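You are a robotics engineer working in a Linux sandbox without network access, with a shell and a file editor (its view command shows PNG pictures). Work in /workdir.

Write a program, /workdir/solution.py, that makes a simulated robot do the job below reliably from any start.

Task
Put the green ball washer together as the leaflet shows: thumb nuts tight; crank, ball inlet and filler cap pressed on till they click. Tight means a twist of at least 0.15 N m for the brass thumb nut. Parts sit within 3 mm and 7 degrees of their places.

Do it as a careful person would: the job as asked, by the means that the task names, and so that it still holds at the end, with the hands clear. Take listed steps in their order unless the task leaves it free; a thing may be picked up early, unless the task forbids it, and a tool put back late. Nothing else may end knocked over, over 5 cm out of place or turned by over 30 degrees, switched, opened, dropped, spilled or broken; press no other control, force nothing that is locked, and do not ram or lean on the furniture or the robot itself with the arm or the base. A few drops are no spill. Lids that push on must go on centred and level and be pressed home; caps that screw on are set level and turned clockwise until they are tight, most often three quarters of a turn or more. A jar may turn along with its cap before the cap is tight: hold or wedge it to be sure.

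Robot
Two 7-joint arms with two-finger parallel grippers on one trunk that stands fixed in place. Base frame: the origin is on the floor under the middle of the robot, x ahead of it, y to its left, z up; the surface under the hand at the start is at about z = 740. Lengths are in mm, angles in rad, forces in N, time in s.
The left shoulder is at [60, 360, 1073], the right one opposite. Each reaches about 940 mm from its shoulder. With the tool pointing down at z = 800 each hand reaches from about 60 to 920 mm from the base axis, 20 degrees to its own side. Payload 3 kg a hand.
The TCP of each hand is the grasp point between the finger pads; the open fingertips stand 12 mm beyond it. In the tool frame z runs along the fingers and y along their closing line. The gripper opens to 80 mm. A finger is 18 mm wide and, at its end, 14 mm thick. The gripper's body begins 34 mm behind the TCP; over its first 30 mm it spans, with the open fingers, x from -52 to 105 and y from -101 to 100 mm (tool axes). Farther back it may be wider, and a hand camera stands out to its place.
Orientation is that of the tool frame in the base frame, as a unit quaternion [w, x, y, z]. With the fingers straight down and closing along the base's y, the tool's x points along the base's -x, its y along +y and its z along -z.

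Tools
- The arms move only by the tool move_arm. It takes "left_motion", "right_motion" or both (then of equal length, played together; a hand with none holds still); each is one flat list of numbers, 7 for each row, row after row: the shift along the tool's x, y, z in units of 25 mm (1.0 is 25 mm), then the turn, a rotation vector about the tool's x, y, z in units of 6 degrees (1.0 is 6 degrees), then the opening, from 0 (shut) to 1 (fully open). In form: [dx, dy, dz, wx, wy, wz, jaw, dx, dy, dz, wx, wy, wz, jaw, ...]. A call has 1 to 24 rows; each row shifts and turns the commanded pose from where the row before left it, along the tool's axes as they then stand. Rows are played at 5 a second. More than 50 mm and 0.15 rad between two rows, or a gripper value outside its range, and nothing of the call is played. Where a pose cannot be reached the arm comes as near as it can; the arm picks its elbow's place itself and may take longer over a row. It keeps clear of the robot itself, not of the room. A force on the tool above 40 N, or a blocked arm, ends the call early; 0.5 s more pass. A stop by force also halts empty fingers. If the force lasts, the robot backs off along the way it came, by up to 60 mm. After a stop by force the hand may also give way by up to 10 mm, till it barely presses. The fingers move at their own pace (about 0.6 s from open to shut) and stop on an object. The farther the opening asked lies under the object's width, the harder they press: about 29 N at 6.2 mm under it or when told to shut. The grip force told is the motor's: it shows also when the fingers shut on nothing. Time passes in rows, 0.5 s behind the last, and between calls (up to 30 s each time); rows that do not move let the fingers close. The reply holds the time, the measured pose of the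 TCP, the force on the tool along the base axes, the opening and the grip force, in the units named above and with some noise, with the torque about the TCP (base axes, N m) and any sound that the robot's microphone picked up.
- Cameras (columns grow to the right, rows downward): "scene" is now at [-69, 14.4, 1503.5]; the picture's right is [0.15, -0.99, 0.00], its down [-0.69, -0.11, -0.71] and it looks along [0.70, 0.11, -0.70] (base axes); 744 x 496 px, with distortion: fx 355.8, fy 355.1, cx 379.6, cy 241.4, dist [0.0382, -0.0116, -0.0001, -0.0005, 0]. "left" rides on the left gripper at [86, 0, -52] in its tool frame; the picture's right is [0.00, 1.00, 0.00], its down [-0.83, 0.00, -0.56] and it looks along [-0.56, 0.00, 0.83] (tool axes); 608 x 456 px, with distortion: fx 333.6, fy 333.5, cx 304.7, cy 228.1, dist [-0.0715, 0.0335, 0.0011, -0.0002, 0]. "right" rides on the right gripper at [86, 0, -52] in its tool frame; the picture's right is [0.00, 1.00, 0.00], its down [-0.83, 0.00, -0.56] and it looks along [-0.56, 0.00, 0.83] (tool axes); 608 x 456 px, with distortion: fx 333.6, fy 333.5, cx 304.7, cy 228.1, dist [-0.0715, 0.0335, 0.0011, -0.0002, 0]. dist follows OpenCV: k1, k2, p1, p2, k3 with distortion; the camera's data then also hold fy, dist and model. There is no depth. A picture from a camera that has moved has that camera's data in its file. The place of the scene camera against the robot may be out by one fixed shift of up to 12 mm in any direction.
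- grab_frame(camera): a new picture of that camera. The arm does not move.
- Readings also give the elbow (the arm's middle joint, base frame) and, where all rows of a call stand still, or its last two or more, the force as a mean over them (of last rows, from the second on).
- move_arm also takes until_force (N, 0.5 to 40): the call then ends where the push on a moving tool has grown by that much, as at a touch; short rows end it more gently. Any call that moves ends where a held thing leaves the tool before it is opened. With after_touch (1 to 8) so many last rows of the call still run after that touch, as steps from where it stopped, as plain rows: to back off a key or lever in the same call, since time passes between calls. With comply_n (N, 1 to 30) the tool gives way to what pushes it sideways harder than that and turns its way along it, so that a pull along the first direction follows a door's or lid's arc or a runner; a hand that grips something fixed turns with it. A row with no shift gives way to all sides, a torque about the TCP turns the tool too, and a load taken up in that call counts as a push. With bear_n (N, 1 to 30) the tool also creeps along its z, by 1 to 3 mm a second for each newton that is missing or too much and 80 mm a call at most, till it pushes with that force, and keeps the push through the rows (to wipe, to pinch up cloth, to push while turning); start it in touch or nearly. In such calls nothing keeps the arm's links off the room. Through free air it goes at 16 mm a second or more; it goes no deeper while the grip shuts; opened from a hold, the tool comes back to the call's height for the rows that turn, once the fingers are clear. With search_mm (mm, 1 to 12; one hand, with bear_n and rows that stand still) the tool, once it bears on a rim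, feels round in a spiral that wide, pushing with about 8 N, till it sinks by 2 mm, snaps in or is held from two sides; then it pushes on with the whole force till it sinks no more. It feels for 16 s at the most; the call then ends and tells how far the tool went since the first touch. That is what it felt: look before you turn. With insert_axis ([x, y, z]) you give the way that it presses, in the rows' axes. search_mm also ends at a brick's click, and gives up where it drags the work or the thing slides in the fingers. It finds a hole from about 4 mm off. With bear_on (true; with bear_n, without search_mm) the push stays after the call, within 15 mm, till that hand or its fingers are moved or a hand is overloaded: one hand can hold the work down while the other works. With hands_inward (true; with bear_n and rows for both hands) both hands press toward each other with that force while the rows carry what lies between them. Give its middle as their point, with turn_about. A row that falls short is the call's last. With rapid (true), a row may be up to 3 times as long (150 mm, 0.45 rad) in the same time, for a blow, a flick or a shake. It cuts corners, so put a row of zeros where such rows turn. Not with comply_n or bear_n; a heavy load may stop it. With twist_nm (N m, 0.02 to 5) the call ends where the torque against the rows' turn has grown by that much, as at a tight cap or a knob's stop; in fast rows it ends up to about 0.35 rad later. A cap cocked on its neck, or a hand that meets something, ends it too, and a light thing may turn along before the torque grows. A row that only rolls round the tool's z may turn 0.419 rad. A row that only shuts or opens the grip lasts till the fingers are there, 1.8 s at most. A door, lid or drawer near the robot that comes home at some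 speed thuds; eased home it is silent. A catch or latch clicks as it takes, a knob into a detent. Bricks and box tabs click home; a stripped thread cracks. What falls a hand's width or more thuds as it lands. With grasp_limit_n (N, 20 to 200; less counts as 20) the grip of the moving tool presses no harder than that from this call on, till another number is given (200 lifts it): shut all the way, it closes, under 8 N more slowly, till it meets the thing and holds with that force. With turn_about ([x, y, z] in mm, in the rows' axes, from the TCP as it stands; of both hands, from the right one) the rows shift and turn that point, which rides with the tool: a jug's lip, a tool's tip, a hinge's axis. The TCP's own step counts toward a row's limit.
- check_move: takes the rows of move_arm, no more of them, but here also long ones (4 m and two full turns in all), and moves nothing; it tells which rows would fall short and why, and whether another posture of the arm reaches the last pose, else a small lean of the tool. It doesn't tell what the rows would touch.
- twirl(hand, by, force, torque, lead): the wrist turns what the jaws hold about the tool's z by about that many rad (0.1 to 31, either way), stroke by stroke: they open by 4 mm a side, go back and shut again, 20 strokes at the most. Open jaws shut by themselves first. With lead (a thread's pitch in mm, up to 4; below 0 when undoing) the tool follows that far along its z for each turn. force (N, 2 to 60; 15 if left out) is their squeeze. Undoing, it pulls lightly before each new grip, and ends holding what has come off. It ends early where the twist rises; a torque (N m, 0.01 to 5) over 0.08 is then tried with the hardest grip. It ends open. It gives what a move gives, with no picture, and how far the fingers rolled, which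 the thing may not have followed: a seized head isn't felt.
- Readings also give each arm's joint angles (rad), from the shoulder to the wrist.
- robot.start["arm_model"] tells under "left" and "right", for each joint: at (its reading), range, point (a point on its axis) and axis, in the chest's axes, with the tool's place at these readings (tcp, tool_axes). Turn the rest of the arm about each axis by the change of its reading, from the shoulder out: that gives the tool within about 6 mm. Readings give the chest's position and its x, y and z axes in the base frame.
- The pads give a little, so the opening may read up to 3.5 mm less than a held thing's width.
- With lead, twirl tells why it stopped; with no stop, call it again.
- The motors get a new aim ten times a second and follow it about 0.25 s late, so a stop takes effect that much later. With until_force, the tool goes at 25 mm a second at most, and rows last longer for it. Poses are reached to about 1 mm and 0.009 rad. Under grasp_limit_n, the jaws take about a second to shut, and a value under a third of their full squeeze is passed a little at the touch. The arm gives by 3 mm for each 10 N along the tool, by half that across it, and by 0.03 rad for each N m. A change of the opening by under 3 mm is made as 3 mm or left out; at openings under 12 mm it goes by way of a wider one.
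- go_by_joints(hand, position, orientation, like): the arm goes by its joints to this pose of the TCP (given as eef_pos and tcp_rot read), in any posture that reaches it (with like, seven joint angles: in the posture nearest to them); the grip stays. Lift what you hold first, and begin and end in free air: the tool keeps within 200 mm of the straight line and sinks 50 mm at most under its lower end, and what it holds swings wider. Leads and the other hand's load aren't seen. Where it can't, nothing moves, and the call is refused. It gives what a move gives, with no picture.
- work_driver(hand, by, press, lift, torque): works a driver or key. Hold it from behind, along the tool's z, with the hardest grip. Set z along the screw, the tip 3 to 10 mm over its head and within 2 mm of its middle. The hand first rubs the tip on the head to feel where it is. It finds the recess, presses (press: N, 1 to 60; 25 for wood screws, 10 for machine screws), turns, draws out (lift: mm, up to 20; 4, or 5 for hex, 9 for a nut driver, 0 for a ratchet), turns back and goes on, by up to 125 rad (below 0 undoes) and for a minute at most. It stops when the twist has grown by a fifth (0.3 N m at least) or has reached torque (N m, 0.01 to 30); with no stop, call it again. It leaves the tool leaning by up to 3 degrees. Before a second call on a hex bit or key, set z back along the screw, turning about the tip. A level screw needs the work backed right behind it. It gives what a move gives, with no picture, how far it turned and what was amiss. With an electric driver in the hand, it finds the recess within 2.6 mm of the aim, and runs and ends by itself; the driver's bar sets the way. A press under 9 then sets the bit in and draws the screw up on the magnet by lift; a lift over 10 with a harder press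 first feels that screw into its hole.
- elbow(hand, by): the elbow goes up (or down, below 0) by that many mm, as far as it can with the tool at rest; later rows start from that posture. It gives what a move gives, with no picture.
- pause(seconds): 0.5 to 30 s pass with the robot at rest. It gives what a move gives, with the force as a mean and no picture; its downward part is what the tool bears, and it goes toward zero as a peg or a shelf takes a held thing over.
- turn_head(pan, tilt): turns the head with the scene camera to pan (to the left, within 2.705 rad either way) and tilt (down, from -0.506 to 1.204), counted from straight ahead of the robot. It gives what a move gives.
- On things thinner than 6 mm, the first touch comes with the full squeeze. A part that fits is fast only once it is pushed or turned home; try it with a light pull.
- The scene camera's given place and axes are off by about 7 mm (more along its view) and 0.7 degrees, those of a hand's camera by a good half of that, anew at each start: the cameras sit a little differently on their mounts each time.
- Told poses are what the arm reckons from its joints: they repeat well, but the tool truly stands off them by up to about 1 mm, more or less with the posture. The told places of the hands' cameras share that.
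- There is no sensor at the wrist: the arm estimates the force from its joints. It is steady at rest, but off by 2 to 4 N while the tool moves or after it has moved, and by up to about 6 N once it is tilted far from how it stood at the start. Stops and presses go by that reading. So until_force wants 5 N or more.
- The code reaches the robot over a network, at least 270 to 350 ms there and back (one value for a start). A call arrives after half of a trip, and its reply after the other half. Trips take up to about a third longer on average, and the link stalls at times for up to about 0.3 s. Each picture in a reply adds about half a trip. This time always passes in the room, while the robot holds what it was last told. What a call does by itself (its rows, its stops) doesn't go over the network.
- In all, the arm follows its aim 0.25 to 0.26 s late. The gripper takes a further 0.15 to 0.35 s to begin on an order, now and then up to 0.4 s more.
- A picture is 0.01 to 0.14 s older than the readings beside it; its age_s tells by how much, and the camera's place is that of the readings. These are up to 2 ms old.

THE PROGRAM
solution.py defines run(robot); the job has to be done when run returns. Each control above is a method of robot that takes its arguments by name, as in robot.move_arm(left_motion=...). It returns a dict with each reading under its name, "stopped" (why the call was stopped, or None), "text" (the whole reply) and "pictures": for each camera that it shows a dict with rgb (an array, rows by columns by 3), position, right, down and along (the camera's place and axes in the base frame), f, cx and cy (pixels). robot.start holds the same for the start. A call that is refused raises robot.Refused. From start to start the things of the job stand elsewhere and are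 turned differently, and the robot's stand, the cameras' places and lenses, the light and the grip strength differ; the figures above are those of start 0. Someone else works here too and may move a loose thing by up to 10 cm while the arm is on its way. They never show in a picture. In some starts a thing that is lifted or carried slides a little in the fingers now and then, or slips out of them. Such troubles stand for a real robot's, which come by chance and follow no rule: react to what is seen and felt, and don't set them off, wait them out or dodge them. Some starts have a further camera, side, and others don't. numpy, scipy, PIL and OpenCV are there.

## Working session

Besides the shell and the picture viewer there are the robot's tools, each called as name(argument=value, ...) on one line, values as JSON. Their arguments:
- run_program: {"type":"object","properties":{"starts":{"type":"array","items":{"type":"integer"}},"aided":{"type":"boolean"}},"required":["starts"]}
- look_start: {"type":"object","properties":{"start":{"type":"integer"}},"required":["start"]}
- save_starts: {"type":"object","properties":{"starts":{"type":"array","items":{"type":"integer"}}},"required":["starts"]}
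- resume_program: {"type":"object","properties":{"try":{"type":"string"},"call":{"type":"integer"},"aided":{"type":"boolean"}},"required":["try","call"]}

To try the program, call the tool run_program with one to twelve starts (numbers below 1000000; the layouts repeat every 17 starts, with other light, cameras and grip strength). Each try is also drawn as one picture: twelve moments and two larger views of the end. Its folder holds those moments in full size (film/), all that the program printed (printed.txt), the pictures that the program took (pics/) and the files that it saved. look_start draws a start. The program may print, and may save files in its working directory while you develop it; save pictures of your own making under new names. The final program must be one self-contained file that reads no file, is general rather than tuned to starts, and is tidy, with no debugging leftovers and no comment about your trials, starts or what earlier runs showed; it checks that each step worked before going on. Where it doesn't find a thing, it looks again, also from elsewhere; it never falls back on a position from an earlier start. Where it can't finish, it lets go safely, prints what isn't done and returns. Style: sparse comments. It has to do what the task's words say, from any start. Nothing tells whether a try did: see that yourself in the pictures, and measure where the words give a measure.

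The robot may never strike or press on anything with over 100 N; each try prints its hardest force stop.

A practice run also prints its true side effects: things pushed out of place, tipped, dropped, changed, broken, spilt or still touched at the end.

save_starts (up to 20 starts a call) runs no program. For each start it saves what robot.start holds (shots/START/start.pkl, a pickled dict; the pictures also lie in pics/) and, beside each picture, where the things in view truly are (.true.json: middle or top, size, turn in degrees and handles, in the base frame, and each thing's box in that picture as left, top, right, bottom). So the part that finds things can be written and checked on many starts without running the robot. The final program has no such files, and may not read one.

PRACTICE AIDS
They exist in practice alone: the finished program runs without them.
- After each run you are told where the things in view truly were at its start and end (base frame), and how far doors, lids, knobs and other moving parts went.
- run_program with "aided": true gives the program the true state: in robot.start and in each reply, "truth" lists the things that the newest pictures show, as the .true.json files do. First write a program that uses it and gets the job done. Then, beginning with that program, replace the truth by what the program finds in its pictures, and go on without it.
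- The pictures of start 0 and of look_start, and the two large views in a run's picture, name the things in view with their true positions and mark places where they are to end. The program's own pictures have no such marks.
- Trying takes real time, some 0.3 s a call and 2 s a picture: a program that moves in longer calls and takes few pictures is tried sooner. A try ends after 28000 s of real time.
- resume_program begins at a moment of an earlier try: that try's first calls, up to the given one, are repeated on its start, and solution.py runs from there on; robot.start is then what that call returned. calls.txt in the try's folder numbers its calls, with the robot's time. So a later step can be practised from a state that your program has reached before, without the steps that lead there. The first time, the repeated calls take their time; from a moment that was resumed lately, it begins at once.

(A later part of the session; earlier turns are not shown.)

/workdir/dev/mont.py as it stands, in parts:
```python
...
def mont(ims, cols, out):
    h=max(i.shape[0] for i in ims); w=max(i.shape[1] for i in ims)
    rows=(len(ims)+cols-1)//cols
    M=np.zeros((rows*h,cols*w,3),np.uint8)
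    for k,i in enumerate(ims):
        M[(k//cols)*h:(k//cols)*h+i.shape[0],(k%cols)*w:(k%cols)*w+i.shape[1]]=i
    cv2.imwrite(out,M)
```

```bash
cd /workdir; cat src/a_geom.py src/b_models.py src/c_vision.py
```

```text
"""Assembles the green ball washer with two arms and their hand cameras."""
import cv2
import numpy as np
from scipy.spatial.transform import Rotation

X, Y, Z = np.eye(3)
inv = np.linalg.inv
rad = np.radians


# ---------------------------------------------------------------- poses

def unit(v):
    return v / np.maximum(np.linalg.norm(v, axis=-1, keepdims=True), 1e-9)


def shift(x=0.0, y=0.0, z=0.0):
    T = np.eye(4)
    T[:3, 3] = x, y, z
    return T


def turn(vector):
    T = np.eye(4)
    T[:3, :3] = cv2.Rodrigues(np.asarray(vector, float))[0]
    return T


def rx(deg):
    return turn(X * rad(deg))


def ry(deg):
    return turn(Y * rad(deg))


def rz(deg):
    return turn(Z * rad(deg))


def twist(v):
    """A small motion: three shifts in mm, then a rotation vector in degrees."""
    return shift(*v[:3]) @ turn(rad(v[3:6]))


def rotvec(T):
    return Rotation.from_matrix(T[:3, :3]).as_rotvec()


def angle(A, B):
    return np.degrees(np.linalg.norm(rotvec(inv(A) @ B)))


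def apply(T, points):
    return points @ T[:3, :3].T + T[:3, 3]


def placed(T, position):
    T = T.copy()
    T[:3, 3] = position
    return T


def between(A, B, part):
    return placed(A @ turn(rotvec(inv(A) @ B) * part), A[:3, 3] + (B[:3, 3] - A[:3, 3]) * part)


def heading(T):
    return np.degrees(np.arctan2(T[1, 0] - T[0, 1], T[0, 0] + T[1, 1]))


DOWN = ry(180)
ALONG_X = np.array([[0, 0, 1, 0], [1, 0, 0, 0], [0, 1, 0, 0], [0, 0, 0, 1.0]])
ALONG_Y = np.array([[1, 0, 0, 0], [0, 0, 1, 0], [0, 1, 0, 0], [0, 0, 0, 1.0]])


# ---------------------------------------------------------------- solids

def arc(x, y, radius, start=0.0, stop=360.0, count=24, closed=False):
    a = rad(np.linspace(start, stop, count, endpoint=closed))
    return np.c_[x + radius * np.cos(a), y + radius * np.sin(a)]


class Solid:
    """A union of convex prisms, with points sampled on its edges and its skin."""

    def __init__(self, step=2.0, bevel=0.3):
        self.step, self.bevel = step, bevel
        self.hulls, self.bounds, self.lines, self.patches = [], [], [], []

    def add_edge(self, T, a, b, n1, n2, radius, kind=0):
        count = max(1, round(np.linalg.norm(b - a) / self.step))
        points = apply(T, a + np.outer((np.arange(count) + 0.5) / count, b - a))
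        rest = np.r_[(np.array([unit(b - a), n1, n2]) @ T[:3, :3].T).ravel(), radius, kind]
        self.lines.append(np.c_[points, np.tile(rest, (count, 1))])

    def prism(self, outline, low, high, colour, T=np.eye(4), bevel=None, edges=True):
        bevel = self.bevel if bevel is None else bevel
        a = np.c_[np.array(outline, float), np.zeros(len(outline))]
        if np.cross(a, np.roll(a, -1, 0))[:, 2].sum() < 0:
            a = a[::-1]
        b = np.roll(a, -1, 0)
        out = unit(np.cross(b - a, Z))
        normals = np.r_[out, [Z, -Z]] @ T[:3, :3].T
        offsets = np.r_[(out * a).sum(1), high, -low] + normals @ T[:3, 3]
        self.hulls.append((normals, offsets))
        self.bounds.append(apply(T, np.r_[a + low * Z, a + high * Z]))
        levels = np.linspace(low, high, max(2, round((high - low) / self.step)) * 2 + 1)[1::2]
        for i in range(len(a)):
            count = max(1, round(np.linalg.norm(b[i] - a[i]) / self.step))
            row = a[i] + np.outer((np.arange(count) + 0.5) / count, b[i] - a[i])
            self.add_skin(T, (row[:, None] + levels[:, None] * Z).reshape(-1, 3), out[i], colour)
            if edges:
                self.add_edge(T, a[i] + high * Z, b[i] + high * Z, out[i], Z, bevel)
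                self.add_edge(T, a[i] + low * Z, b[i] + low * Z, out[i], -Z, bevel)
                smooth = out[i] @ out[i - 1] > 0.9
                self.add_edge(T, a[i] + low * Z, a[i] + high * Z, out[i - 1], out[i], bevel, kind=smooth)
        axes = [np.linspace(p, q, max(1, round((q - p) / self.step)) * 2 + 1)[1::2]
                for p, q in zip(a.min(0), a.max(0))]
        grid = np.stack(np.meshgrid(*axes), -1).reshape(-1, 3)
        grid = grid[(grid @ out.T < (out * a).sum(1)).all(1)]
        self.add_skin(T, grid + high * Z, Z, colour)
        self.add_skin(T, grid + low * Z, -Z, colour)

    def add_skin(self, T, points, normal, colour):
        self.patches.append(np.c_[apply(T, points), np.tile(np.r_[T[:3, :3] @ normal, colour], (len(points), 1))])

    def box(self, x0, x1, y0, y1, z0, z1, colour, **how):
        self.prism([(x0, y0), (x1, y0), (x1, y1), (x0, y1)], z0, z1, colour, **how)

    def rod(self, x, y, radius, low, high, colour, **how):
        self.prism(arc(x, y, radius * 1.003, count=28), low, high, colour, **how)

    def tube(self, inner, outer, low, high, colour):
        a, b = arc(0, 0, inner * 1.002, count=32), arc(0, 0, outer * 1.002, count=32)
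        for i in range(32):
            self.prism([a[i], b[i], b[i - 1], a[i - 1]], low, high, colour, edges=False)
            for ring, sign in ((a, -1), (b, 1)):
                p, q, r = np.c_[ring[[i - 2, i - 1, i]], np.zeros(3)]
                before, out = sign * unit(p + q), sign * unit(q + r)
                self.add_edge(np.eye(4), q + high * Z, r + high * Z, out, Z, self.bevel)
                self.add_edge(np.eye(4), q + low * Z, r + low * Z, out, -Z, self.bevel)
                if sign > 0:
                    self.add_edge(np.eye(4), q + low * Z, q + high * Z, before, out, self.bevel, kind=1)

    def mark(self, outline, level, T=np.eye(4), side=1):
        """An outline on a flat face: the rim of a hole or the border of a print."""
        a = np.c_[np.array(outline, float), np.full(len(outline), level)]
        for p, q in zip(a, np.roll(a, -1, 0)):
            self.add_edge(T, p, q, side * Z, side * Z, 0.0, kind=2)

    def depth(self, points):
        """About how far points lie outside the solid; negative inside."""
        return np.maximum.reduceat(points @ self.normals.T - self.offsets, self.first, axis=1).min(1)

    def finish(self):
        self.normals = np.concatenate([h[0] for h in self.hulls]).astype(np.float32)
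        self.offsets = np.concatenate([h[1] for h in self.hulls]).astype(np.float32)
        self.first = np.cumsum([0] + [len(h[1]) for h in self.hulls[:-1]])
        self.corners = np.concatenate(self.bounds)
        self.middle = (self.corners.min(0) + self.corners.max(0)) / 2
        self.radius = np.linalg.norm(self.corners - self.middle, axis=1).max()
        e = np.concatenate(self.lines)
        p, n1, n2 = e[:, :3], e[:, 6:9], e[:, 9:12]
        free = self.depth(p + 0.02 * (n1 + n2)) > 0
        for a, b in ((n1, n2), (n2, n1)):
            free &= self.depth(p + 0.02 * a - 0.1 * unit(b - a * (a * b).sum(1, keepdims=True))) > 0
        self.edges = e[free | (e[:, 13] == 2)]
        skin = np.concatenate(self.patches)
        self.skin = skin[self.depth(skin[:, :3] + 0.1 * skin[:, 3:6]) > 0]
        return self

    def hides(self, eye, points):
        """Which points the solid covers as seen from the eye."""
        near = (self.normals @ eye - self.offsets).astype(np.float32)
        rate = (points - eye).astype(np.float32) @ self.normals.T
        rate[np.abs(rate) < 1e-6] = 1e-6
        at = -near / rate
        enter = np.maximum.reduceat(np.where(rate < 0, at, 0), self.first, axis=1)
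        leave = np.minimum.reduceat(np.where(rate > 0, at, 1), self.first, axis=1)
        return (enter < leave).any(1)

    def seen_edges(self, eye, outline_only=False):
        """Visible edge points, their directions, the way out of the solid, and which lie on an outline."""
        e = self.edges
        f1, f2 = (((eye - e[:, :3]) * e[:, k:k + 3]).sum(1) > 0 for k in (6, 9))
        rim = f1 != f2
        keep = rim if outline_only else rim | (f1 & (e[:, 13] != 1))
        e, rim = e[keep], rim[keep]
        p, along, n1, n2, radius = e[:, :3], e[:, 3:6], e[:, 6:9], e[:, 9:12], e[:, 12:13]
        side = unit(np.cross(along, eye - p))
        out = np.where(rim[:, None], side * np.sign((side * (n1 + n2)).sum(1, keepdims=True)), unit(n1 + n2))
        free = ~self.hides(eye, p + 0.1 * out + 0.3 * unit(eye - p))
        p = p + radius * (out - (n1 + n2) / (1 + (n1 * n2).sum(1, keepdims=True)))
        return p[free], along[free], out[free], rim[free]

    def seen_skin(self, eye, most=400):
        s = self.skin[(unit(eye - self.skin[:, :3]) * self.skin[:, 3:6]).sum(1) > 0.15]
        s = s[np.linspace(0, len(s) - 1, min(most, len(s))).astype(int)]
        return s[~self.hides(eye, s[:, :3] + 0.2 * s[:, 3:6])]


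# ---------------------------------------------------------------- the kit

GREEN, BLUE, YELLOW, RED, BLACK, WHITE, OTHER, WOOD = range(8)


def make_tub(bx=98, by=72, bh=8, wx=90, wy=55, wt=5, et=5, top=99, etop=99, ey=55, nw=12, nb=50.5, ch=2, lx=75, ly=63, lw=9, lo=72, l0=83, l1=97,
             sr=3, st=116, gy=30, gs=26, gi=21, gx=77, gl=80, gt=75, sx=70, sh=36, sw=30, yw=30.4, y0=33, y1=85, bev=0.2, bb=2, lb=1.5, eb=1.2, sb=1):
    s = Solid(4.0, bev)
    s.box(-bx, bx, -by, by, 0, bh, GREEN, bevel=bb)
    for a in (1, -1):
        s.box(a * (wx - et), a * wx, -ey, ey, bh, etop, GREEN, bevel=eb)
        s.box(a * sx, a * (wx - et), -sw, sw, bh, sh, GREEN, bevel=1.5)
        y = sorted((a * (wy - wt), a * wy))
        s.box(-nw, nw, *y, bh, nb, GREEN)
        for b in (1, -1):
            end = b * (wx - et)
            s.prism([(b * nw, bh), (end, bh), (end, top), (b * (nw + ch), top), (b * nw, top - ch)], *y, GREEN, ALONG_Y)
            s.box(b * lx - lw, b * lx + lw, a * wy, a * lo, l0, l1, GREEN, bevel=lb)
            s.rod(b * lx, a * ly, sr, l1, st, OTHER, bevel=sb)
            s.box(a * gx, a * (wx - et), b * gs, b * gy, sh, gt, GREEN)
            s.box(a * gx, a * gl, b * gi, b * gs, sh, gt, GREEN)
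    s.mark([(-yw, y0), (yw, y0), (yw, y1), (-yw, y1)], -wx - 0.2, ALONG_X, side=-1)
    return s.finish()


def make_bearing(upper, L=17, W=7, H=None, core=11.5, gw=3, r=5.7, bev=0.3):
    H = H or (31 if upper else 16)
    s, colour = Solid(1.5, bev), BLACK if upper else WHITE
    level = (lambda z: z) if upper else (lambda z: H - z)
    groove = arc(0, 0, r, 0, 180, 7, closed=True)
    for (x0, z0), (x1, z1) in zip(groove, groove[1:]):
        s.prism([(x0, level(z0)), (x1, level(z1)), (x1, level(H)), (x0, level(H))], -W, W, colour, ALONG_Y)
    for a in (1, -1):
        s.box(a * r, a * core, -W, W, 0, H, colour)
        for b in (1, -1):
            s.box(a * core, a * L, b * gw, b * W, 0, H, colour)
    return s.finish()


def make_pad(t=4, w=25, H=60, bw=19, b0=1, b1=45, bt=14, bev=0.4):
    s = Solid(2.0, bev)
    s.box(-t / 2, t / 2, -w, w, 0, H, BLUE)
    s.box(-t / 2 - bt, -t / 2, -bw, bw, b0, b1, BLUE, bevel=1.0)
    return s.finish()


def make_roller(y0=-82, y1=61, r=5, cr=8, c1=42, c2=42, c3=65, cw=3, bw=24, br=26, hr=13, bev=0.3):
    s = Solid(2.0, bev)
    s.rod(0, 0, r, y0, y1, OTHER, T=ALONG_Y)
    for y in (c1, -c2, -c3):
        s.rod(0, 0, cr, y - cw / 2, y + cw / 2, OTHER, T=ALONG_Y)
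    s.rod(0, 0, br, -bw, bw, OTHER, T=ALONG_Y, bevel=1.5)
    return s.finish()


def make_crank(r=10, hl=14, pt=5, arm=42, hr=10, L=55, br=5.2, neck=5, pr=10, bev=0.5, hb=2):
    s = Solid(1.5, bev)
    s.rod(0, 0, r, -hl, 0, OTHER, T=ALONG_Y)
    s.prism(np.r_[arc(0, 0, pr, 0, 180, 13, True), arc(0, -arm, pr, 180, 360, 13, True)], -hl - pt, -hl, OTHER, ALONG_Y)
    s.rod(0, -arm, hr, -L, -hl - pt - neck, RED, T=ALONG_Y, bevel=hb)
    s.rod(0, -arm, 7.5, -hl - pt - neck, -hl - pt, RED, T=ALONG_Y, edges=False)
    s.mark(arc(0, 0, br), 0, ALONG_Y)
    return s.finish()


def make_lid(L=91, W=74, t=5, cr=8, hx=74, hy=64, hr=4, ix=-45, ir=25, fx=52, fr=10, r0=-1, r1=13, rw=35, H=25, s0=3.5, s1=8.5, sw=30.5, bev=0.5):
    s = Solid(3.0, bev)
    corners = [arc(a * (L - cr), b * (W - cr), cr, start, start + 90, 5, True)
               for a, b, start in ((1, 1, 0), (-1, 1, 90), (-1, -1, 180), (1, -1, 270))]
    s.prism(np.concatenate(corners), 0, t, GREEN)
    s.box(r0, r1, -rw, rw, t, H, GREEN)
    s.mark([(s0, -sw), (s1, -sw), (s1, sw), (s0, sw)], H)
    s.mark(arc(ix, 0, ir, count=48), t)
    s.mark(arc(fx, 0, fr), t)
    for a in (1, -1):
        for b in (1, -1):
            s.mark(arc(a * hx, b * hy, hr, count=12), t)
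    return s.finish()


def make_nut(r=11, H=12, hr=3.6, bev=0.6):
    s = Solid(1.5, bev)
    s.rod(0, 0, r, 0, H, YELLOW)
    s.mark(arc(0, 0, hr, count=14), H)
    return s.finish()


def make_inlet(r=29, ir=26, H=31, h=6, sr=24.5, si=22, bev=0.5):
    s = Solid(3.0, bev)
    s.tube(ir, r, h, H, YELLOW)
    s.rod(0, 0, sr, 0, h, YELLOW)
    return s.finish()


def make_cap(r=15, H=20, h=8, sr=9.5, bev=0.8):
    s = Solid(1.5, bev)
    s.rod(0, 0, r, h, H, BLUE)
    s.rod(0, 0, sr, 0, h, BLUE)
    return s.finish()


def make_sign(t=4, w=30, H=70, bev=0.4, fy0=0, fy1=-20, f0=46, f1=62, f2=54):
    s = Solid(2.0, bev)
    s.box(-t / 2, t / 2, -w, w, 0, H, WHITE)
    s.mark([(fy0, f0), (fy1, f2), (fy0, f1)], -t / 2 - 0.1, ALONG_X, side=-1)
    return s.finish()


# ---------------------------------------------------------------- pictures

class View:
    """One picture with its lens and the told pose of its camera."""

    def __init__(self, picture):
        self.rgb = np.asarray(picture['rgb'])[..., :3]
        self.size = np.array(self.rgb.shape[1::-1])
        self.focal = np.array([picture['f'], picture.get('fy', picture['f'])])
        self.centre = np.array([picture['cx'], picture['cy']])
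        self.lens = np.array(picture.get('dist', np.zeros(5)), float)
        u, _, vt = np.linalg.svd(np.array([picture['right'], picture['down'], picture['along']], float).T)
        self.told = shift(*picture['position'])
        self.told[:3, :3] = u @ vt
        self.pose = self.told
        self.blockers = []
        tone = self.rgb.astype(np.float32)
        self.tone = cv2.GaussianBlur(tone * np.float32(120 / np.percentile(tone, 70)), (0, 0), 0.6)

    def project(self, points):
        """Pixels of points given in the camera's axes."""
        n = points[..., :2] / np.maximum(points[..., 2:], 1.0)
        x, y = n[..., 0], n[..., 1]
        k1, k2, p1, p2, k3 = self.lens
        r = np.minimum(x * x + y * y, 3.0)
        skew = np.stack([2 * p1 * x * y + p2 * (r + 2 * x * x), p1 * (r + 2 * y * y) + 2 * p2 * x * y], -1)
        return (n * (1 + r * (k1 + r * (k2 + r * k3)))[..., None] + skew) * self.focal + self.centre

    def rays(self, pixels):
        K = np.array([[self.focal[0], 0, self.centre[0]], [0, self.focal[1], self.centre[1]], [0, 0, 1]])
        n = cv2.undistortPoints(np.asarray(pixels, float).reshape(-1, 1, 2), K, self.lens).reshape(-1, 2)
        return np.c_[n, np.ones(len(n))] @ self.pose[:3, :3].T

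    def on_level(self, pixels, z):
        d = self.rays(pixels)
        return self.pose[:3, 3] + d * (z - self.pose[2, 3]) / np.minimum(d[:, 2:], -1e-3)

    def shows(self, points, margin=3):
        """Which points in the camera's axes lie in the picture with nothing known in front of them."""
        uv = self.project(points)
        ok = (points[:, 2] > 20) & (uv > margin).all(1) & (uv < self.size - 1 - margin).all(1)
        for solid, T in self.blockers:
            if ok.any():
                back = inv(T)
                ok[ok] = ~solid.hides(back[:3, 3], apply(back, points[ok]))
        return ok

    def sample(self, image, pixels):
        uv = np.ascontiguousarray(pixels, np.float32).reshape(len(pixels), -1, 2)
        values = cv2.remap(image, uv, None, cv2.INTER_LINEAR, borderMode=cv2.BORDER_REPLICATE)
        return values.reshape(pixels.shape[:-1] + image.shape[2:])

    def find_edges(self, pixels, normals, reach):
        """Offset along each normal to the likeliest edge in reach, and how clear that edge is."""
        steps = np.arange(-reach - 1.5, reach + 1.6, 0.5)
        line = pixels[:, None] + steps[:, None] * normals[:, None]
        across = normals[:, None, ::-1] * (1.2, -1.2)
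        profile = sum(self.sample(self.tone, line + k * across) for k in (-1, 0, 1)) / 3
        slope = np.linalg.norm(profile[:, 4:] - profile[:, :-4], axis=2) / 2
        left, mid, right = slope[:, :-2], slope[:, 1:-1], slope[:, 2:]
        steps = steps[3:-3]
        score = ((mid >= left) & (mid > right)) * mid / (mid + 12) * np.exp(-(steps / reach) ** 2)
        row, best = np.arange(len(mid)), score.argmax(1)
        left, mid, right = left[row, best], mid[row, best], right[row, best]
        offset = steps[best] + 0.25 * np.clip((right - left) / np.maximum(2 * mid - left - right, 1e-6), -1, 1)
        return offset, (score[row, best] > 0) * mid ** 2 / (mid ** 2 + 36)


def match_edges(view, solid, T, reach, outline_only=False):
    """Pairs the visible edges of a solid, at T in the camera's axes, with edges in the picture."""
    points, along, _, _ = solid.seen_edges(inv(T)[:3, 3], outline_only)
    keep = view.shows(apply(T, points))
    points, along = points[keep], along[keep]
    uv = view.project(apply(T, points))
    direction = view.project(apply(T, points + 0.2 * along)) - uv
    normals = unit(direction)[:, ::-1] * (1, -1)
    if len(points) == 0:
        return points, uv, normals, np.zeros(0)
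    offset, weight = view.find_edges(uv, normals, reach)
    spread = np.minimum(1, np.linalg.norm(direction, axis=1) * solid.step / 0.2 / 2.5)
    return points, uv + offset[:, None] * normals, normals, weight * spread


def fit_edges(sightings, slack, reaches=(6, 4, 2.5, 2), start=None):
    """Fits parameters x so that each (view, solid, pose(x) in the camera's axes) lies on the picture's edges.

    slack is how far each parameter may be from zero. Returns x and, for each sighting,
    the share of its edges that were found in place.
    """
    slack = np.asarray(slack, float)
    x = np.zeros(len(slack)) if start is None else np.array(start, float)
    for reach in reaches:
        matches = [match_edges(view, solid, pose(x), reach) for view, solid, pose in sightings]
        clear = np.concatenate([m[3] for m in matches])

        def misses(x):
            return np.concatenate([((view.project(apply(pose(x), m[0])) - m[1]) * m[2]).sum(1)
                                   for (view, _, pose), m in zip(sightings, matches)])

        miss = misses(x)
        J = np.stack([(misses(x + 0.01 * e) - miss) / 0.01 for e in np.eye(len(x))], 1)
        step = np.zeros(len(x))
        for scale in (0.8, 0.5, 0.3, 0.25, 0.25):
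            w = clear / (1 + ((miss + J @ step) / (scale * reach)) ** 2) ** 2
            step = -np.linalg.solve((J.T * w) @ J + np.diag(slack ** -2), (J.T * w) @ miss + x / slack ** 2)
        x = x + step
    hits = np.split(np.minimum(1, 2 * clear) * (np.abs(miss + J @ step) < 1.0), np.cumsum([len(m[3]) for m in matches])[:-1])
    return x, [h.sum() / (len(h) + 3) for h in hits]
```

```bash
cd /workdir; cat dev/dims.py dev/kin.py dev/motion.py dev/base.py dev/tools.py dev/mont.py
```

```text
import sys,glob,inspect,time; sys.path.insert(0,'/workdir/dev')
from mont import mont
import json
for f in ('a_geom','b_models','c_vision'): exec(open(f'/workdir/src/{f}.py').read())
from scipy.spatial import cKDTree
np.set_printoptions(suppress=True,precision=2,linewidth=200)
CAL={0:{'right':np.array([-1.013,-0.718,-3.963,-.363,-.247,.222]),'left':np.array([2.135,-0.684,-1.02,-.547,.379,-.057])},
     7:{'right':np.array([2.489,-2.893,-4.444,-.103,-.548,.017]),'left':np.array([-4.301,1.965,2.829,-.197,-.336,.207])}}
def loadv(path,cal=True):
    p=json.load(open(path+'.json')); p['rgb']=cv2.imread(path+'.png')[...,::-1].copy(); v=View(p); v.name=path.split('/')[-1]
    v.hand=v.name.split('_')[1]
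    if cal: v.pose=v.told@twist(CAL[int(path.split('_start')[1].split('/')[0])][v.hand])
    return v
def overlay(v,items,k=3,pad=15,size=None,reach=None):
    pts=[]
    for s,T in items:
        p,_,_,rim=s.seen_edges(inv(T)[:3,3]); q=apply(T,p); ok=v.shows(q); pts.append(v.project(q[ok]))
    uv=np.concatenate(pts)
    if len(uv)==0: return np.zeros((50,50,3),np.uint8)
    lo=uv.min(0)-pad; hi=uv.max(0)+pad
    if size: k=size/(hi-lo).max()
    M=np.array([[-k,0,hi[0]*k],[0,-k,hi[1]*k]])
    im=cv2.warpAffine(np.clip(255*(np.clip(v.tone,0,999)/190)**.7,0,255).astype(np.uint8)[...,::-1],M,tuple(((hi-lo)*k).astype(int)),flags=cv2.INTER_CUBIC)
    for p in uv: cv2.circle(im,tuple(np.round((hi-p)*k*16).astype(int)),14,(0,0,255),-1,cv2.LINE_AA,4)
    cv2.putText(im,getattr(v,'name',''),(3,14),0,.5,(0,255,255),1)
    return im
def fitdims(make,fixed,free,obs,reaches=(4,3,2.5,2,2,1.5),pslack=(0.7,0.7,0.7,.15,.15,.15),args=(),oslack=(3,3,.5,.01,.01,3)):
    """obs: list of (view, object index); fixed: list of object poses"""
    D={k:p.default for k,p in inspect.signature(make).parameters.items() if p.default is not inspect._empty}
    if isinstance(free,dict): D.update(free)
    free=list(free); poses=list(fixed); no=len(poses); xv=np.zeros((len(obs),6)); xo=np.zeros((no,6))
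    for reach in reaches:
        S=make(*args,**D); Ss=[make(*args,**{**D,k:D[k]+0.02}) for k in free]
        nP=len(free)+6*no+6*len(obs); rows=[]; res=[]; W=[]
        for i,(v,o) in enumerate(obs):
            def pose(a,b): return inv(v.pose@twist(a))@poses[o]@twist(b)
            T=pose(xv[i],xo[o]); P,uv,n,w=match_edges(v,S,T,reach)
            if len(P)==0: continue
            f=lambda T,P:((v.project(apply(T,P))-uv)*n).sum(1)
            r=f(T,P); J=np.zeros((len(r),nP))
            for k,S2 in enumerate(Ss):
                P2=S2.seen_edges(inv(T)[:3,3])[0]; d,j=cKDTree(P2).query(P)
                J[:,k]=np.where(d<0.06,(f(T,P2[j])-r)/0.02,0)
            for k in range(6):
                e=np.eye(6)[k]*.01
                J[:,len(free)+6*o+k]=(f(pose(xv[i],xo[o]+e),P)-r)/.01
                J[:,len(free)+6*no+6*i+k]=(f(pose(xv[i]+e,xo[o]),P)-r)/.01
            rows.append(J); res.append(r); W.append(w)
        J=np.concatenate(rows); r=np.concatenate(res); W=np.concatenate(W)
        sl=np.r_[np.full(len(free),1.0),np.tile(oslack,no),np.tile(pslack,len(obs))]; x=np.r_[np.zeros(len(free)),xo.ravel(),xv.ravel()]; st=np.zeros(nP)
        for sc in (.8,.5,.3,.3):
            w=W/(1+((r+J@st)/(sc*reach))**2)**2; H=(J.T*w)@J+np.diag(sl**-2.)
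            st=-np.linalg.solve(H,(J.T*w)@r+x/sl**2)
        for k,name in enumerate(free): D[name]=float(D[name]+st[k])
        for b in ('bev','bb','lb','hb','eb','sb'):
            if b in D: D[b]=max(D[b],0.0)
        xo+=st[len(free):len(free)+6*no].reshape(-1,6); xv+=st[len(free)+6*no:].reshape(-1,6)
    sd=np.sqrt(np.diag(inv(H)))
    print(make.__name__,', '.join(f'{k}={D[k]:.2f}({sd[i]:.2f})' for i,k in enumerate(free)),'med',np.median(np.abs(r)[W>.5]).round(3))
    print(' obj',xo,'view sd',xv.std(0))
    S=make(*args,**D)
    return S,[(v,inv(v.pose@twist(xv[i]))@poses[o]@twist(xo[o])) for i,(v,o) in enumerate(obs)],D
def V(n,run='007_start0'):
    v=loadv(glob.glob(f'/workdir/runs/{run}/pics/{n:03d}_*.png')[0][:-4])
    return v
class Kin:
    def __init__(s,m,chest=(0,0,1073.)):
        s.q0=np.array(m['at']); s.rng=np.array(m['range']); s.pt=np.array(m['point'])+chest
        s.ax=np.array(m['axis']); s.ax/=np.linalg.norm(s.ax,axis=1,keepdims=True)
        s.tcp=np.array(m['tcp'])+chest; s.R0=np.array(m['tool_axes']).T
        u,_,vt=np.linalg.svd(s.R0); s.R0=u@vt
    def fk(s,q):
        R=np.eye(3); t=np.zeros(3); pts=[]; axs=[]
        Rs=Rot.from_rotvec(s.ax*(q-s.q0)[:,None]).as_matrix()
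        for i in range(7):
            pts.append(R@s.pt[i]+t); axs.append(R@s.ax[i])
            t=t+R@(s.pt[i]-Rs[i]@s.pt[i]); R=R@Rs[i]
        return R@s.tcp+t,R@s.R0,np.array(pts),np.array(axs)
    def ik(s,p,R,q=None,it=60):
        q=(s.q0 if q is None else np.array(q)).copy()
        for _ in range(it):
            P,Rc,pts,axs=s.fk(q)
            e=np.r_[(p-P)/300,Rot.from_matrix(R@Rc.T).as_rotvec()]
            if np.linalg.norm(e)<1e-4: break
            J=np.r_[np.cross(axs,P-pts).T/300,axs.T]
            dq=J.T@np.linalg.solve(J@J.T+2e-3*np.eye(6),e)
            dq*=min(1,0.3/np.abs(dq).max())
            q=np.clip(q+dq,s.rng[:,0]+.03,s.rng[:,1]-.03)
        return q,np.linalg.norm(e)*300
class Arm:
    def __init__(s,robot,name):
        s.r=robot; s.n=name; s.last=robot.start
        s.p=np.array(robot.start[name+'_eef_pos'],float); s.R=q2R(robot.start[name+'_tcp_rot']); s.jaw=robot.start[name+'_opening']/80
        s.jaw=min(1,s.jaw)
    def rows(s,p,R,step=45,turn=0.14,jaw=None):
        p=np.array(p,float); rv=Rot.from_matrix(s.R.T@R).as_rotvec()
        n=max(1,int(np.ceil(max(np.linalg.norm(p-s.p)/step,np.linalg.norm(rv)/turn))))
        out=[]; Rc=s.R; d=(p-s.p)/n; dR=Rot.from_rotvec(rv/n).as_matrix()
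        if jaw is not None: s.jaw=jaw
        for i in range(n):
            out.append(list(Rc.T@d/25)+list(rv/n/np.radians(6))+[s.jaw]); Rc=Rc@dR
        s.p=p; s.R=R
        return out
    def go(s,p,R=None,step=45,turn=0.14,jaw=None,**kw):
        rows=s.rows(p,s.R if R is None else R,step,turn,jaw)
        for i in range(0,len(rows),24):
            o=s.r.move_arm(**{s.n+'_motion':[float(x) for r in rows[i:i+24] for x in r]},**kw)
        s.last=o
        e=np.array(o[s.n+'_eef_pos'])-s.p; er=Rot.from_matrix(q2R(o[s.n+'_tcp_rot'])@s.R.T).as_rotvec()
        print(s.n,'t',o['t'],'to',np.round(s.p,1),'err',np.round(e,1),np.round(er,3),'F',o[s.n+'_wrist_force'],'open',o[s.n+'_opening'],o['stopped'],list(o['pictures']),o[s.n+'_joint angles'])
        return o
    def look(s,target,dist,R):
        camR=R@np.array([[0,1,0],[-.8275,0,-.5615],[-.5615,0,.8275]]).T
        c=np.array(target,float)-camR[:,2]*dist
        return s.go(c-R@np.array([86,0,-52.]),R)
CAMR=np.array([[0,1,0],[-.8275,0,-.5615],[-.5615,0,.8275]]).T
def viewpose(T,az,el,d):
    R=Rz(np.radians(az))@Ry(-np.radians(56-el))@DOWN
    return np.array(T,float)-(R@CAMR)[:,2]*d-R@np.array([86,0,-52.]),R
def scan(robot,A,K,views,zsafe=930):
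    for T,az,el,d in views:
        p,R=viewpose(T,az,el,d)
        q=np.array(A.last[A.n+'_joint angles'])
        up0=np.r_[A.p[:2],max(A.p[2],zsafe)]; up1=np.r_[p[:2],max(p[2],zsafe)]
        ok=True; rv=Rot.from_matrix(A.R.T@R).as_rotvec()
        for f in np.linspace(0.1,1,8):
            q,e=K.ik(up0+(up1-up0)*f,A.R@Rot.from_rotvec(rv*f).as_matrix(),q); ok&=e<1
        q,e=K.ik(p,R,q); ok&=e<1
        if not ok: print('skip',T,az,el,d); continue
        rows=A.rows(up0,A.R)+A.rows(up1,R)+A.rows(p,R)
        for i in range(0,len(rows),24):
            o=robot.move_arm(**{A.n+'_motion':[float(x) for r in rows[i:i+24] for x in r]})
        A.last=o
        e=np.array(o[A.n+'_eef_pos'])-A.p
        if np.linalg.norm(e)>3 or o['stopped']:
            print('off',e,o['stopped']); A.p=A.p+e; A.R=q2R(o[A.n+'_tcp_rot'])
        robot.pause(seconds=0.5)
        robot.grab_frame(camera=A.n); print('view',T,az,el,d)
import numpy as np, cv2, json, pickle
from scipy.spatial.transform import Rotation as Rot

def Rz(a): return Rot.from_euler('z',a).as_matrix()
def Ry(a): return Rot.from_euler('y',a).as_matrix()
def Rx(a): return Rot.from_euler('x',a).as_matrix()
DOWN=np.diag([-1.,1.,-1.])
def q2R(q): return Rot.from_quat([q[1],q[2],q[3],q[0]]).as_matrix()
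def R2q(R):
    q=Rot.from_matrix(R).as_quat(); return [q[3],q[0],q[1],q[2]]
class Cam:
    def __init__(s,p):
        s.rgb=p.get('rgb'); s.pos=np.array(p['position'],float)
        s.R=np.array([p['right'],p['down'],p['along']],float).T
        u,_,vt=np.linalg.svd(s.R); s.R=u@vt
        s.K=np.array([[p['f'],0,p['cx']],[0,p.get('fy',p['f']),p['cy']],[0,0,1.]])
        s.dist=np.array(p.get('dist',[0]*5),float)
    def proj(s,P):
        P=np.asarray(P,float); sh=P.shape[:-1]
        q=(P.reshape(-1,3)-s.pos)@s.R
        x=q[:,0]/q[:,2]; y=q[:,1]/q[:,2]; r2=x*x+y*y; k1,k2,p1,p2,k3=s.dist
        g=1+k1*r2+k2*r2*r2+k3*r2**3
        xd=x*g+2*p1*x*y+p2*(r2+2*x*x); yd=y*g+p1*(r2+2*y*y)+2*p2*x*y
        return np.stack([s.K[0,0]*xd+s.K[0,2],s.K[1,1]*yd+s.K[1,2]],-1).reshape(*sh,2)
    def ray(s,uv):
        uv=np.asarray(uv,float); n=cv2.undistortPoints(uv.reshape(-1,1,2),s.K,s.dist).reshape(-1,2)
        d=np.c_[n,np.ones(len(n))]@s.R.T
        return (d/np.linalg.norm(d,axis=1,keepdims=True)).reshape(*uv.shape[:-1],3)
    def onz(s,uv,z):
        d=s.ray(uv); return s.pos+d*((z-s.pos[2])/d[...,2:3])
def load(path):
    p=json.load(open(path+'.json')); p['rgb']=cv2.imread(path+'.png')[...,::-1].copy(); return Cam(p)
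def tri(cams,uvs):
    A=np.zeros((3,3)); b=np.zeros(3)
    for c,uv in zip(cams,uvs):
        d=c.ray(np.array(uv,float)); M=np.eye(3)-np.outer(d,d); A+=M; b+=M@c.pos
    return np.linalg.solve(A,b)
import sys,glob; sys.path.insert(0,'/workdir/dev')
from base import *
from mont import mont
np.set_printoptions(suppress=True,precision=2,linewidth=200)
CAL={0:{'right':np.array([-1.013,-0.718,-3.963,-2.108,-1.436,1.29]),'left':np.array([2.135,-0.684,-1.02,-3.181,2.204,-0.334])},
     7:{'right':np.array([2.489,-2.893,-4.444,-0.597,-3.186,0.101]),'left':np.array([-4.301,1.965,2.829,-1.144,-1.951,1.201])}}
def cal(name,run='007_start0'):
    c=load(f'/workdir/runs/{run}/pics/{name}'); x=CAL[int(run.split('start')[1])][name.split('_')[1]]
    c.pos=c.pos+c.R@x[:3]; c.R=c.R@Rot.from_rotvec(x[3:]/333).as_matrix(); return c
def rect(c,O,U,V,ur,vr,k=5,grid=10,gam=0.6,gain=170):
    u=np.arange(ur[0],ur[1],1/k); v=np.arange(vr[1],vr[0],-1/k)
    P=np.array(O,float)+u[None,:,None]*np.array(U,float)+v[:,None,None]*np.array(V,float)
    uv=c.proj(P).astype(np.float32)
    i=cv2.remap(c.rgb[...,::-1].copy(),uv[...,0],uv[...,1],cv2.INTER_CUBIC)
    i=(255*np.clip(i/gain,0,1)**gam).astype(np.uint8); o=i.copy()
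    for a in range(int(np.ceil(ur[0]/grid))*grid,int(ur[1]),grid):
        x=int(round((a-ur[0])*k)); cv2.line(o,(x,0),(x,len(v)),(255,255,255),1)
    for a in range(int(np.ceil(vr[0]/grid))*grid,int(vr[1]),grid):
        y=int(round((vr[1]-a)*k)); cv2.line(o,(0,y),(len(u),y),(255,255,255),1)
    i=cv2.addWeighted(i,.75,o,.25,0)
    for a in range(int(np.ceil(ur[0]/grid))*grid,int(ur[1]),grid):
        cv2.putText(i,str(a),(int((a-ur[0])*k)+1,12),0,0.4,(0,0,255),1)
    for a in range(int(np.ceil(vr[0]/grid))*grid,int(vr[1]),grid):
        cv2.putText(i,str(a),(1,int((vr[1]-a)*k)-2),0,0.4,(0,0,255),1)
    return i
import cv2, numpy as np, sys
def mont(ims, cols, out):
    h=max(i.shape[0] for i in ims); w=max(i.shape[1] for i in ims)
    rows=(len(ims)+cols-1)//cols
    M=np.zeros((rows*h,cols*w,3),np.uint8)
    for k,i in enumerate(ims):
        M[(k//cols)*h:(k//cols)*h+i.shape[0],(k%cols)*w:(k%cols)*w+i.shape[1]]=i
    cv2.imwrite(out,M)
```

View /workdir/start0/pics/000_scene.png

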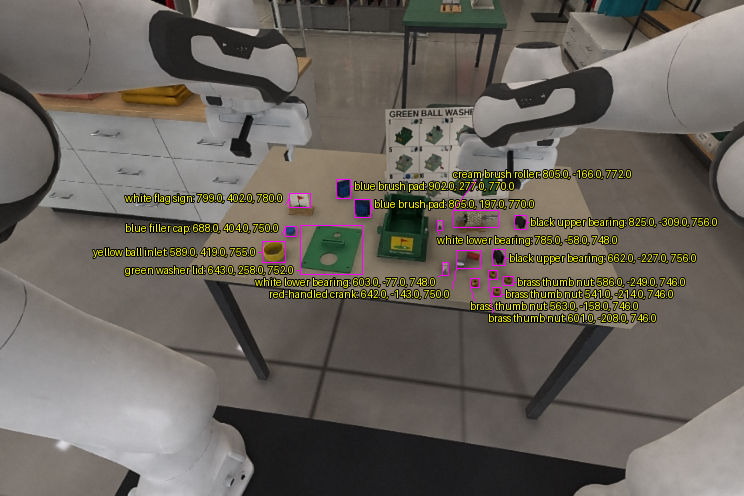

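```bash
cd /workdir; ls v | head -100; ls runs/007_start0 runs/007_start0/pics | head -80; cat solution.py; cat shots/0/pics/*scene.true.json | head -c 3000
```

```text
a.png
all_scene.png
b.png
s0.png
s1.png
s2.png
s3.png
s4.png
s5.png
runs/007_start0:
calls.txt
film
film.png
pics
printed.txt
solution.py

runs/007_start0/pics:
000_left.json
000_left.png
000_right.json
000_right.png
000_scene.json
000_scene.png
005_right.json
005_right.png
008_right.json
008_right.png
012_right.json
012_right.png
016_right.json
016_right.png
019_right.json
019_right.png
023_right.json
023_right.png
027_right.json
027_right.png
031_right.json
031_right.png
035_right.json
035_right.png
039_right.json
039_right.png
042_right.json
042_right.png
047_right.json
047_right.png
051_right.json
051_right.png
055_right.json
055_right.png
058_right.json
058_right.png
063_right.json
063_right.png
067_right.json
067_right.png
071_right.json
071_right.png
074_right.json
074_right.png
079_right.json
079_right.png
083_right.json
083_right.png
086_right.json
086_right.png
090_right.json
090_right.png
094_right.json
094_right.png
097_right.json
097_right.png
101_right.json
101_right.png
106_right.json
106_right.png
110_right.json
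110_right.png
116_left.json
116_left.png
119_left.json
119_left.png
123_left.json
123_left.png
126_left.json
126_left.png
130_left.json
import numpy as np, cv2, json, pickle
from scipy.spatial.transform import Rotation as Rot

def Rz(a): return Rot.from_euler('z',a).as_matrix()
def Ry(a): return Rot.from_euler('y',a).as_matrix()
def Rx(a): return Rot.from_euler('x',a).as_matrix()
DOWN=np.diag([-1.,1.,-1.])
def q2R(q): return Rot.from_quat([q[1],q[2],q[3],q[0]]).as_matrix()
def R2q(R):
    q=Rot.from_matrix(R).as_quat(); return [q[3],q[0],q[1],q[2]]
class Cam:
    def __init__(s,p):
        s.rgb=p.get('rgb'); s.pos=np.array(p['position'],float)
        s.R=np.array([p['right'],p['down'],p['along']],float).T
        u,_,vt=np.linalg.svd(s.R); s.R=u@vt
        s.K=np.array([[p['f'],0,p['cx']],[0,p.get('fy',p['f']),p['cy']],[0,0,1.]])
        s.dist=np.array(p.get('dist',[0]*5),float)
    def proj(s,P):
        P=np.asarray(P,float); sh=P.shape[:-1]
        q=(P.reshape(-1,3)-s.pos)@s.R
        x=q[:,0]/q[:,2]; y=q[:,1]/q[:,2]; r2=x*x+y*y; k1,k2,p1,p2,k3=s.dist
        g=1+k1*r2+k2*r2*r2+k3*r2**3
        xd=x*g+2*p1*x*y+p2*(r2+2*x*x); yd=y*g+p1*(r2+2*y*y)+2*p2*x*y
        return np.stack([s.K[0,0]*xd+s.K[0,2],s.K[1,1]*yd+s.K[1,2]],-1).reshape(*sh,2)
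    def ray(s,uv):
        uv=np.asarray(uv,float); n=cv2.undistortPoints(uv.reshape(-1,1,2),s.K,s.dist).reshape(-1,2)
        d=np.c_[n,np.ones(len(n))]@s.R.T
        return (d/np.linalg.norm(d,axis=1,keepdims=True)).reshape(*uv.shape[:-1],3)
    def onz(s,uv,z):
        d=s.ray(uv); return s.pos+d*((z-s.pos[2])/d[...,2:3])
def load(path):
    p=json.load(open(path+'.json')); p['rgb']=cv2.imread(path+'.png')[...,::-1].copy(); return Cam(p)
def tri(cams,uvs):
    A=np.zeros((3,3)); b=np.zeros(3)
    for c,uv in zip(cams,uvs):
        d=c.ray(np.array(uv,float)); M=np.eye(3)-np.outer(d,d); A+=M; b+=M@c.pos
    return np.linalg.solve(A,b)
class Kin:
    def __init__(s,m,chest=(0,0,1073.)):
        s.q0=np.array(m['at']); s.rng=np.array(m['range']); s.pt=np.array(m['point'])+chest
        s.ax=np.array(m['axis']); s.ax/=np.linalg.norm(s.ax,axis=1,keepdims=True)
        s.tcp=np.array(m['tcp'])+chest; s.R0=np.array(m['tool_axes']).T
        u,_,vt=np.linalg.svd(s.R0); s.R0=u@vt
    def fk(s,q):
        R=np.eye(3); t=np.zeros(3); pts=[]; axs=[]
        Rs=Rot.from_rotvec(s.ax*(q-s.q0)[:,None]).as_matrix()
        for i in range(7):
            pts.append(R@s.pt[i]+t); axs.append(R@s.ax[i])
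            t=t+R@(s.pt[i]-Rs[i]@s.pt[i]); R=R@Rs[i]
        return R@s.tcp+t,R@s.R0,np.array(pts),np.array(axs)
    def ik(s,p,R,q=None,it=60):
        q=(s.q0 if q is None else np.array(q)).copy()
        for _ in range(it):
            P,Rc,pts,axs=s.fk(q)
            e=np.r_[(p-P)/300,Rot.from_matrix(R@Rc.T).as_rotvec()]
            if np.linalg.norm(e)<1e-4: break
            J=np.r_[np.cross(axs,P-pts).T/300,axs.T]
            dq=J.T@np.linalg.solve(J@J.T+2e-3*np.eye(6),e)
            dq*=min(1,0.3/np.abs(dq).max())
            q=np.clip(q+dq,s.rng[:,0]+.03,s.rng[:,1]-.03)
        return q,np.linalg.norm(e)*300
class Arm:
    def __init__(s,robot,name):
        s.r=robot; s.n=name; s.last=robot.start
        s.p=np.array(robot.start[name+'_eef_pos'],float); s.R=q2R(robot.start[name+'_tcp_rot']); s.jaw=robot.start[name+'_opening']/80
        s.jaw=min(1,s.jaw)
    def rows(s,p,R,step=45,turn=0.14,jaw=None):
        p=np.array(p,float); rv=Rot.from_matrix(s.R.T@R).as_rotvec()
        n=max(1,int(np.ceil(max(np.linalg.norm(p-s.p)/step,np.linalg.norm(rv)/turn))))
        out=[]; Rc=s.R; d=(p-s.p)/n; dR=Rot.from_rotvec(rv/n).as_matrix()
        if jaw is not None: s.jaw=jaw
        for i in range(n):
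            out.append(list(Rc.T@d/25)+list(rv/n/np.radians(6))+[s.jaw]); Rc=Rc@dR
        s.p=p; s.R=R
        return out
    def go(s,p,R=None,step=45,turn=0.14,jaw=None,**kw):
        rows=s.rows(p,s.R if R is None else R,step,turn,jaw)
        for i in range(0,len(rows),24):
            o=s.r.move_arm(**{s.n+'_motion':[float(x) for r in rows[i:i+24] for x in r]},**kw)
        s.last=o
        e=np.array(o[s.n+'_eef_pos'])-s.p; er=Rot.from_matrix(q2R(o[s.n+'_tcp_rot'])@s.R.T).as_rotvec()
        print(s.n,'t',o['t'],'to',np.round(s.p,1),'err',np.round(e,1),np.round(er,3),'F',o[s.n+'_wrist_force'],'open',o[s.n+'_opening'],o['stopped'],list(o['pictures']),o[s.n+'_joint angles'])
        return o
    def look(s,target,dist,R):
        camR=R@np.array([[0,1,0],[-.8275,0,-.5615],[-.5615,0,.8275]]).T
        c=np.array(target,float)-camR[:,2]*dist
        return s.go(c-R@np.array([86,0,-52.]),R)
CAMR=np.array([[0,1,0],[-.8275,0,-.5615],[-.5615,0,.8275]]).T
def viewpose(T,az,el,d):
    R=Rz(np.radians(az))@Ry(-np.radians(56-el))@DOWN
    return np.array(T,float)-(R@CAMR)[:,2]*d-R@np.array([86,0,-52.]),R
def scan(robot,A,K,views,zsafe=930):
    for T,az,el,d in views:
        p,R=viewpose(T,az,el,d)
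        q=np.array(A.last[A.n+'_joint angles'])
        up0=np.r_[A.p[:2],max(A.p[2],zsafe)]; up1=np.r_[p[:2],max(p[2],zsafe)]
        ok=True; rv=Rot.from_matrix(A.R.T@R).as_rotvec()
        for f in np.linspace(0.1,1,8):
            q,e=K.ik(up0+(up1-up0)*f,A.R@Rot.from_rotvec(rv*f).as_matrix(),q); ok&=e<1
        q,e=K.ik(p,R,q); ok&=e<1
        if not ok: print('skip',T,az,el,d); continue
        rows=A.rows(up0,A.R)+A.rows(up1,R)+A.rows(p,R)
        for i in range(0,len(rows),24):
            o=robot.move_arm(**{A.n+'_motion':[float(x) for r in rows[i:i+24] for x in r]})
        A.last=o
        e=np.array(o[A.n+'_eef_pos'])-A.p
        if np.linalg.norm(e)>3 or o['stopped']:
            print('off',e,o['stopped']); A.p=A.p+e; A.R=q2R(o[A.n+'_tcp_rot'])
        robot.pause(seconds=0.5)
        robot.grab_frame(camera=A.n); print('view',T,az,el,d)
def run(robot):
    R=Arm(robot,'right'); L=Arm(robot,'left')
    L.go([560,330,1100],jaw=1); R.go([560,-60,1080],jaw=1)
    T=Rz(-np.pi/2)@Ry(-0.98)@DOWN
    L.go([560,250,1120],Rz(-np.pi/2)@DOWN)
    L.go([520,150,1130],T); robot.grab_frame(camera='left')
    R.go(R.p,Rz(0.8)@DOWN); robot.grab_frame(camera='left')
    L.go([560,200,1130],T)
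    R.go(R.p,Rz(np.pi/2)@DOWN); robot.grab_frame(camera='left')
    R.go(R.p,Rz(-np.pi/2)@DOWN); robot.grab_frame(camera='left')
    R.go(R.p,jaw=0.2); robot.pause(seconds=1); robot.grab_frame(camera='left'); robot.grab_frame(camera='right')
    R.go(R.p,DOWN,jaw=0.5); robot.grab_frame(camera='right')
    R.go(R.p,jaw=0.0); robot.pause(seconds=1); o=robot.grab_frame(camera='right')
    L.go([540,130,1060],Rz(-np.pi/2)@Ry(-1.3)@DOWN); robot.grab_frame(camera='left')
    R.go(R.p,jaw=1.0); robot.pause(seconds=1); robot.grab_frame(camera='left')
{"time_s": 0.0, "things": [{"name": "blue brush pad", "centre": [805.0, 197.0, 770.0], "size": [50.0, 18.0, 60.0], "yaw": -88.0, "tilt": 0, "foot_top_z": [740.0, 800.0], "box": [354, 199, 370, 217]}, {"name": "white lower bearing", "centre": [603.0, -77.0, 748.0], "size": [14.0, 34.0, 16.0], "yaw": -86.0, "tilt": 0, "foot_top_z": [740.0, 756.0], "box": [442, 262, 448, 275]}, {"name": "black upper bearing", "centre": [662.0, -227.0, 756.0], "size": [14.0, 34.0, 31.0], "yaw": -66.0, "tilt": 0, "foot_top_z": [740.0, 771.0], "box": [492, 249, 505, 265]}, {"name": "blue brush pad", "centre": [902.0, 277.0, 770.0], "size": [50.0, 18.0, 60.0], "yaw": -55.0, "tilt": 0, "foot_top_z": [740.0, 800.0], "box": [336, 179, 350, 198]}, {"name": "white lower bearing", "centre": [785.0, -58.0, 748.0], "size": [14.0, 34.0, 16.0], "yaw": -89.0, "tilt": 0, "foot_top_z": [740.0, 756.0], "box": [437, 220, 442, 230]}, {"name": "black upper bearing", "centre": [825.0, -309.0, 756.0], "size": [14.0, 34.0, 31.0], "yaw": -58.0, "tilt": 0, "foot_top_z": [740.0, 771.0], "box": [514, 215, 526, 229]}, {"name": "cream brush roller", "centre": [805.0, -166.0, 772.0], "size": [52.0, 52.0, 143.0], "yaw": 13.0, "tilt": 90, "foot_top_z": [743.0, 801.0], "box": [453, 210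, 498, 227]}, {"name": "green washer lid", "centre": [643.0, 258.0, 752.0], "size": [148.0, 182.0, 25.0], "yaw": -91.0, "tilt": 0, "foot_top_z": [740.0, 765.0], "box": [300, 225, 362, 274]}, {"name": "white flag sign", "centre": [799.0, 402.0, 780.0], "size": [60.0, 4.0, 70.0], "yaw": -87.0, "tilt": 0, "foot_top_z": [745.0, 815.0], "box": [289, 193, 310, 207]}, {"name": "red-handled crank", "centre": [642.0, -143.0, 750.0], "size": [62.0, 20.0, 55.0], "yaw": -14.0, "tilt": 90, "foot_top_z": [740.0, 760.0], "box": [456, 250, 480, 268]}, {"name": "brass thumb nut", "centre": [541.0, -214.0, 746.0], "size": [22.0, 22.0, 12.0], "yaw": -89.0, "tilt": 0, "foot_top_z": [740.0, 752.0], "box": [492, 287, 501, 296]}, {"name": "brass thumb nut", "centre": [586.0, -249.0, 746.0], "size": [22.0, 22.0, 12.0], "yaw": -84.0, "tilt": 0, "foot_top_z": [740.0, 752.0], "box": [503, 276, 513, 285]}, {"name": "brass thumb nut", "centre": [563.0, -158.0, 746.0], "size": [22.0, 22.0, 12.0], "yaw": -107.0, "tilt": 0, "foot_top_z": [740.0, 752.0], "box": [470, 278, 479, 287]}, {"name": "brass thumb nut", "centre": [601.0, -208.0, 746.0], "size": [22.0, 22.0, 12.0], "yaw": -95.0, "tilt": 0, "foot_top_z": [740.0, 752.0], "box": [488, 270, 497, 279]}, {"name": "yellow ball inlet", "centre": [589.0, 419.0, 755.0], "size": [58.0, 58.0, 31.0], "yaw": -69.0, "tilt": 0, "foot_top_z": [740.0, 771.0], "box": [262, 241, 285, 262]}, {"name": "blue filler cap", "centre": [688.0, 404.0, 750.0], "size": [30.0, 30.0, 20.0], "yaw": -56.0, "tilt": 0, "foot_top_z": [740.0, 760.0], "box": [285, 226, 296, 236]}]}
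```

```bash
cd /workdir; export OMP_NUM_THREADS=1; python3 - <<'E'
import glob,cv2,sys
sys.path.insert(0,'dev')
from mont import mont
fs=sorted(glob.glob('runs/007_start0/pics/*_right.png'))[1:]
ims=[]
for f in fs:
    i=cv2.resize(cv2.imread(f),(304,228),interpolation=cv2.INTER_AREA)[::-1,::-1].copy(); cv2.putText(i,f.split('/')[-1],(3,14),0,.5,(0,255,255),1); ims.append(i)
mont(ims,6,'v/a.png')
fs=sorted(glob.glob('runs/007_start0/pics/*_left.png'))[1:]
ims=[]
for f in fs:
    i=cv2.resize(cv2.imread(f),(304,228),interpolation=cv2.INTER_AREA)[::-1,::-1].copy(); cv2.putText(i,f.split('/')[-1],(3,14),0,.5,(0,255,255),1); ims.append(i)
mont(ims,6,'v/b.png')
E
ls runs/00*/pics | grep png | wc -l; ls runs/003_start0/pics runs/004_start0/pics runs/005_start0/pics | grep png | tr '\n' ' '
```

```text
160
000_left.png 000_right.png 000_scene.png 003_right.png 000_left.png 000_right.png 000_scene.png 005_right.png 007_right.png 010_right.png 012_right.png 014_right.png 017_right.png 019_right.png 021_right.png 024_right.png 026_right.png 028_right.png 031_right.png 000_left.png 000_right.png 000_scene.png 005_left.png 007_left.png 009_left.png 012_left.png 016_left.png 018_left.png 025_right.png 027_right.png 029_right.png 032_right.png 034_right.png 037_right.png 
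```

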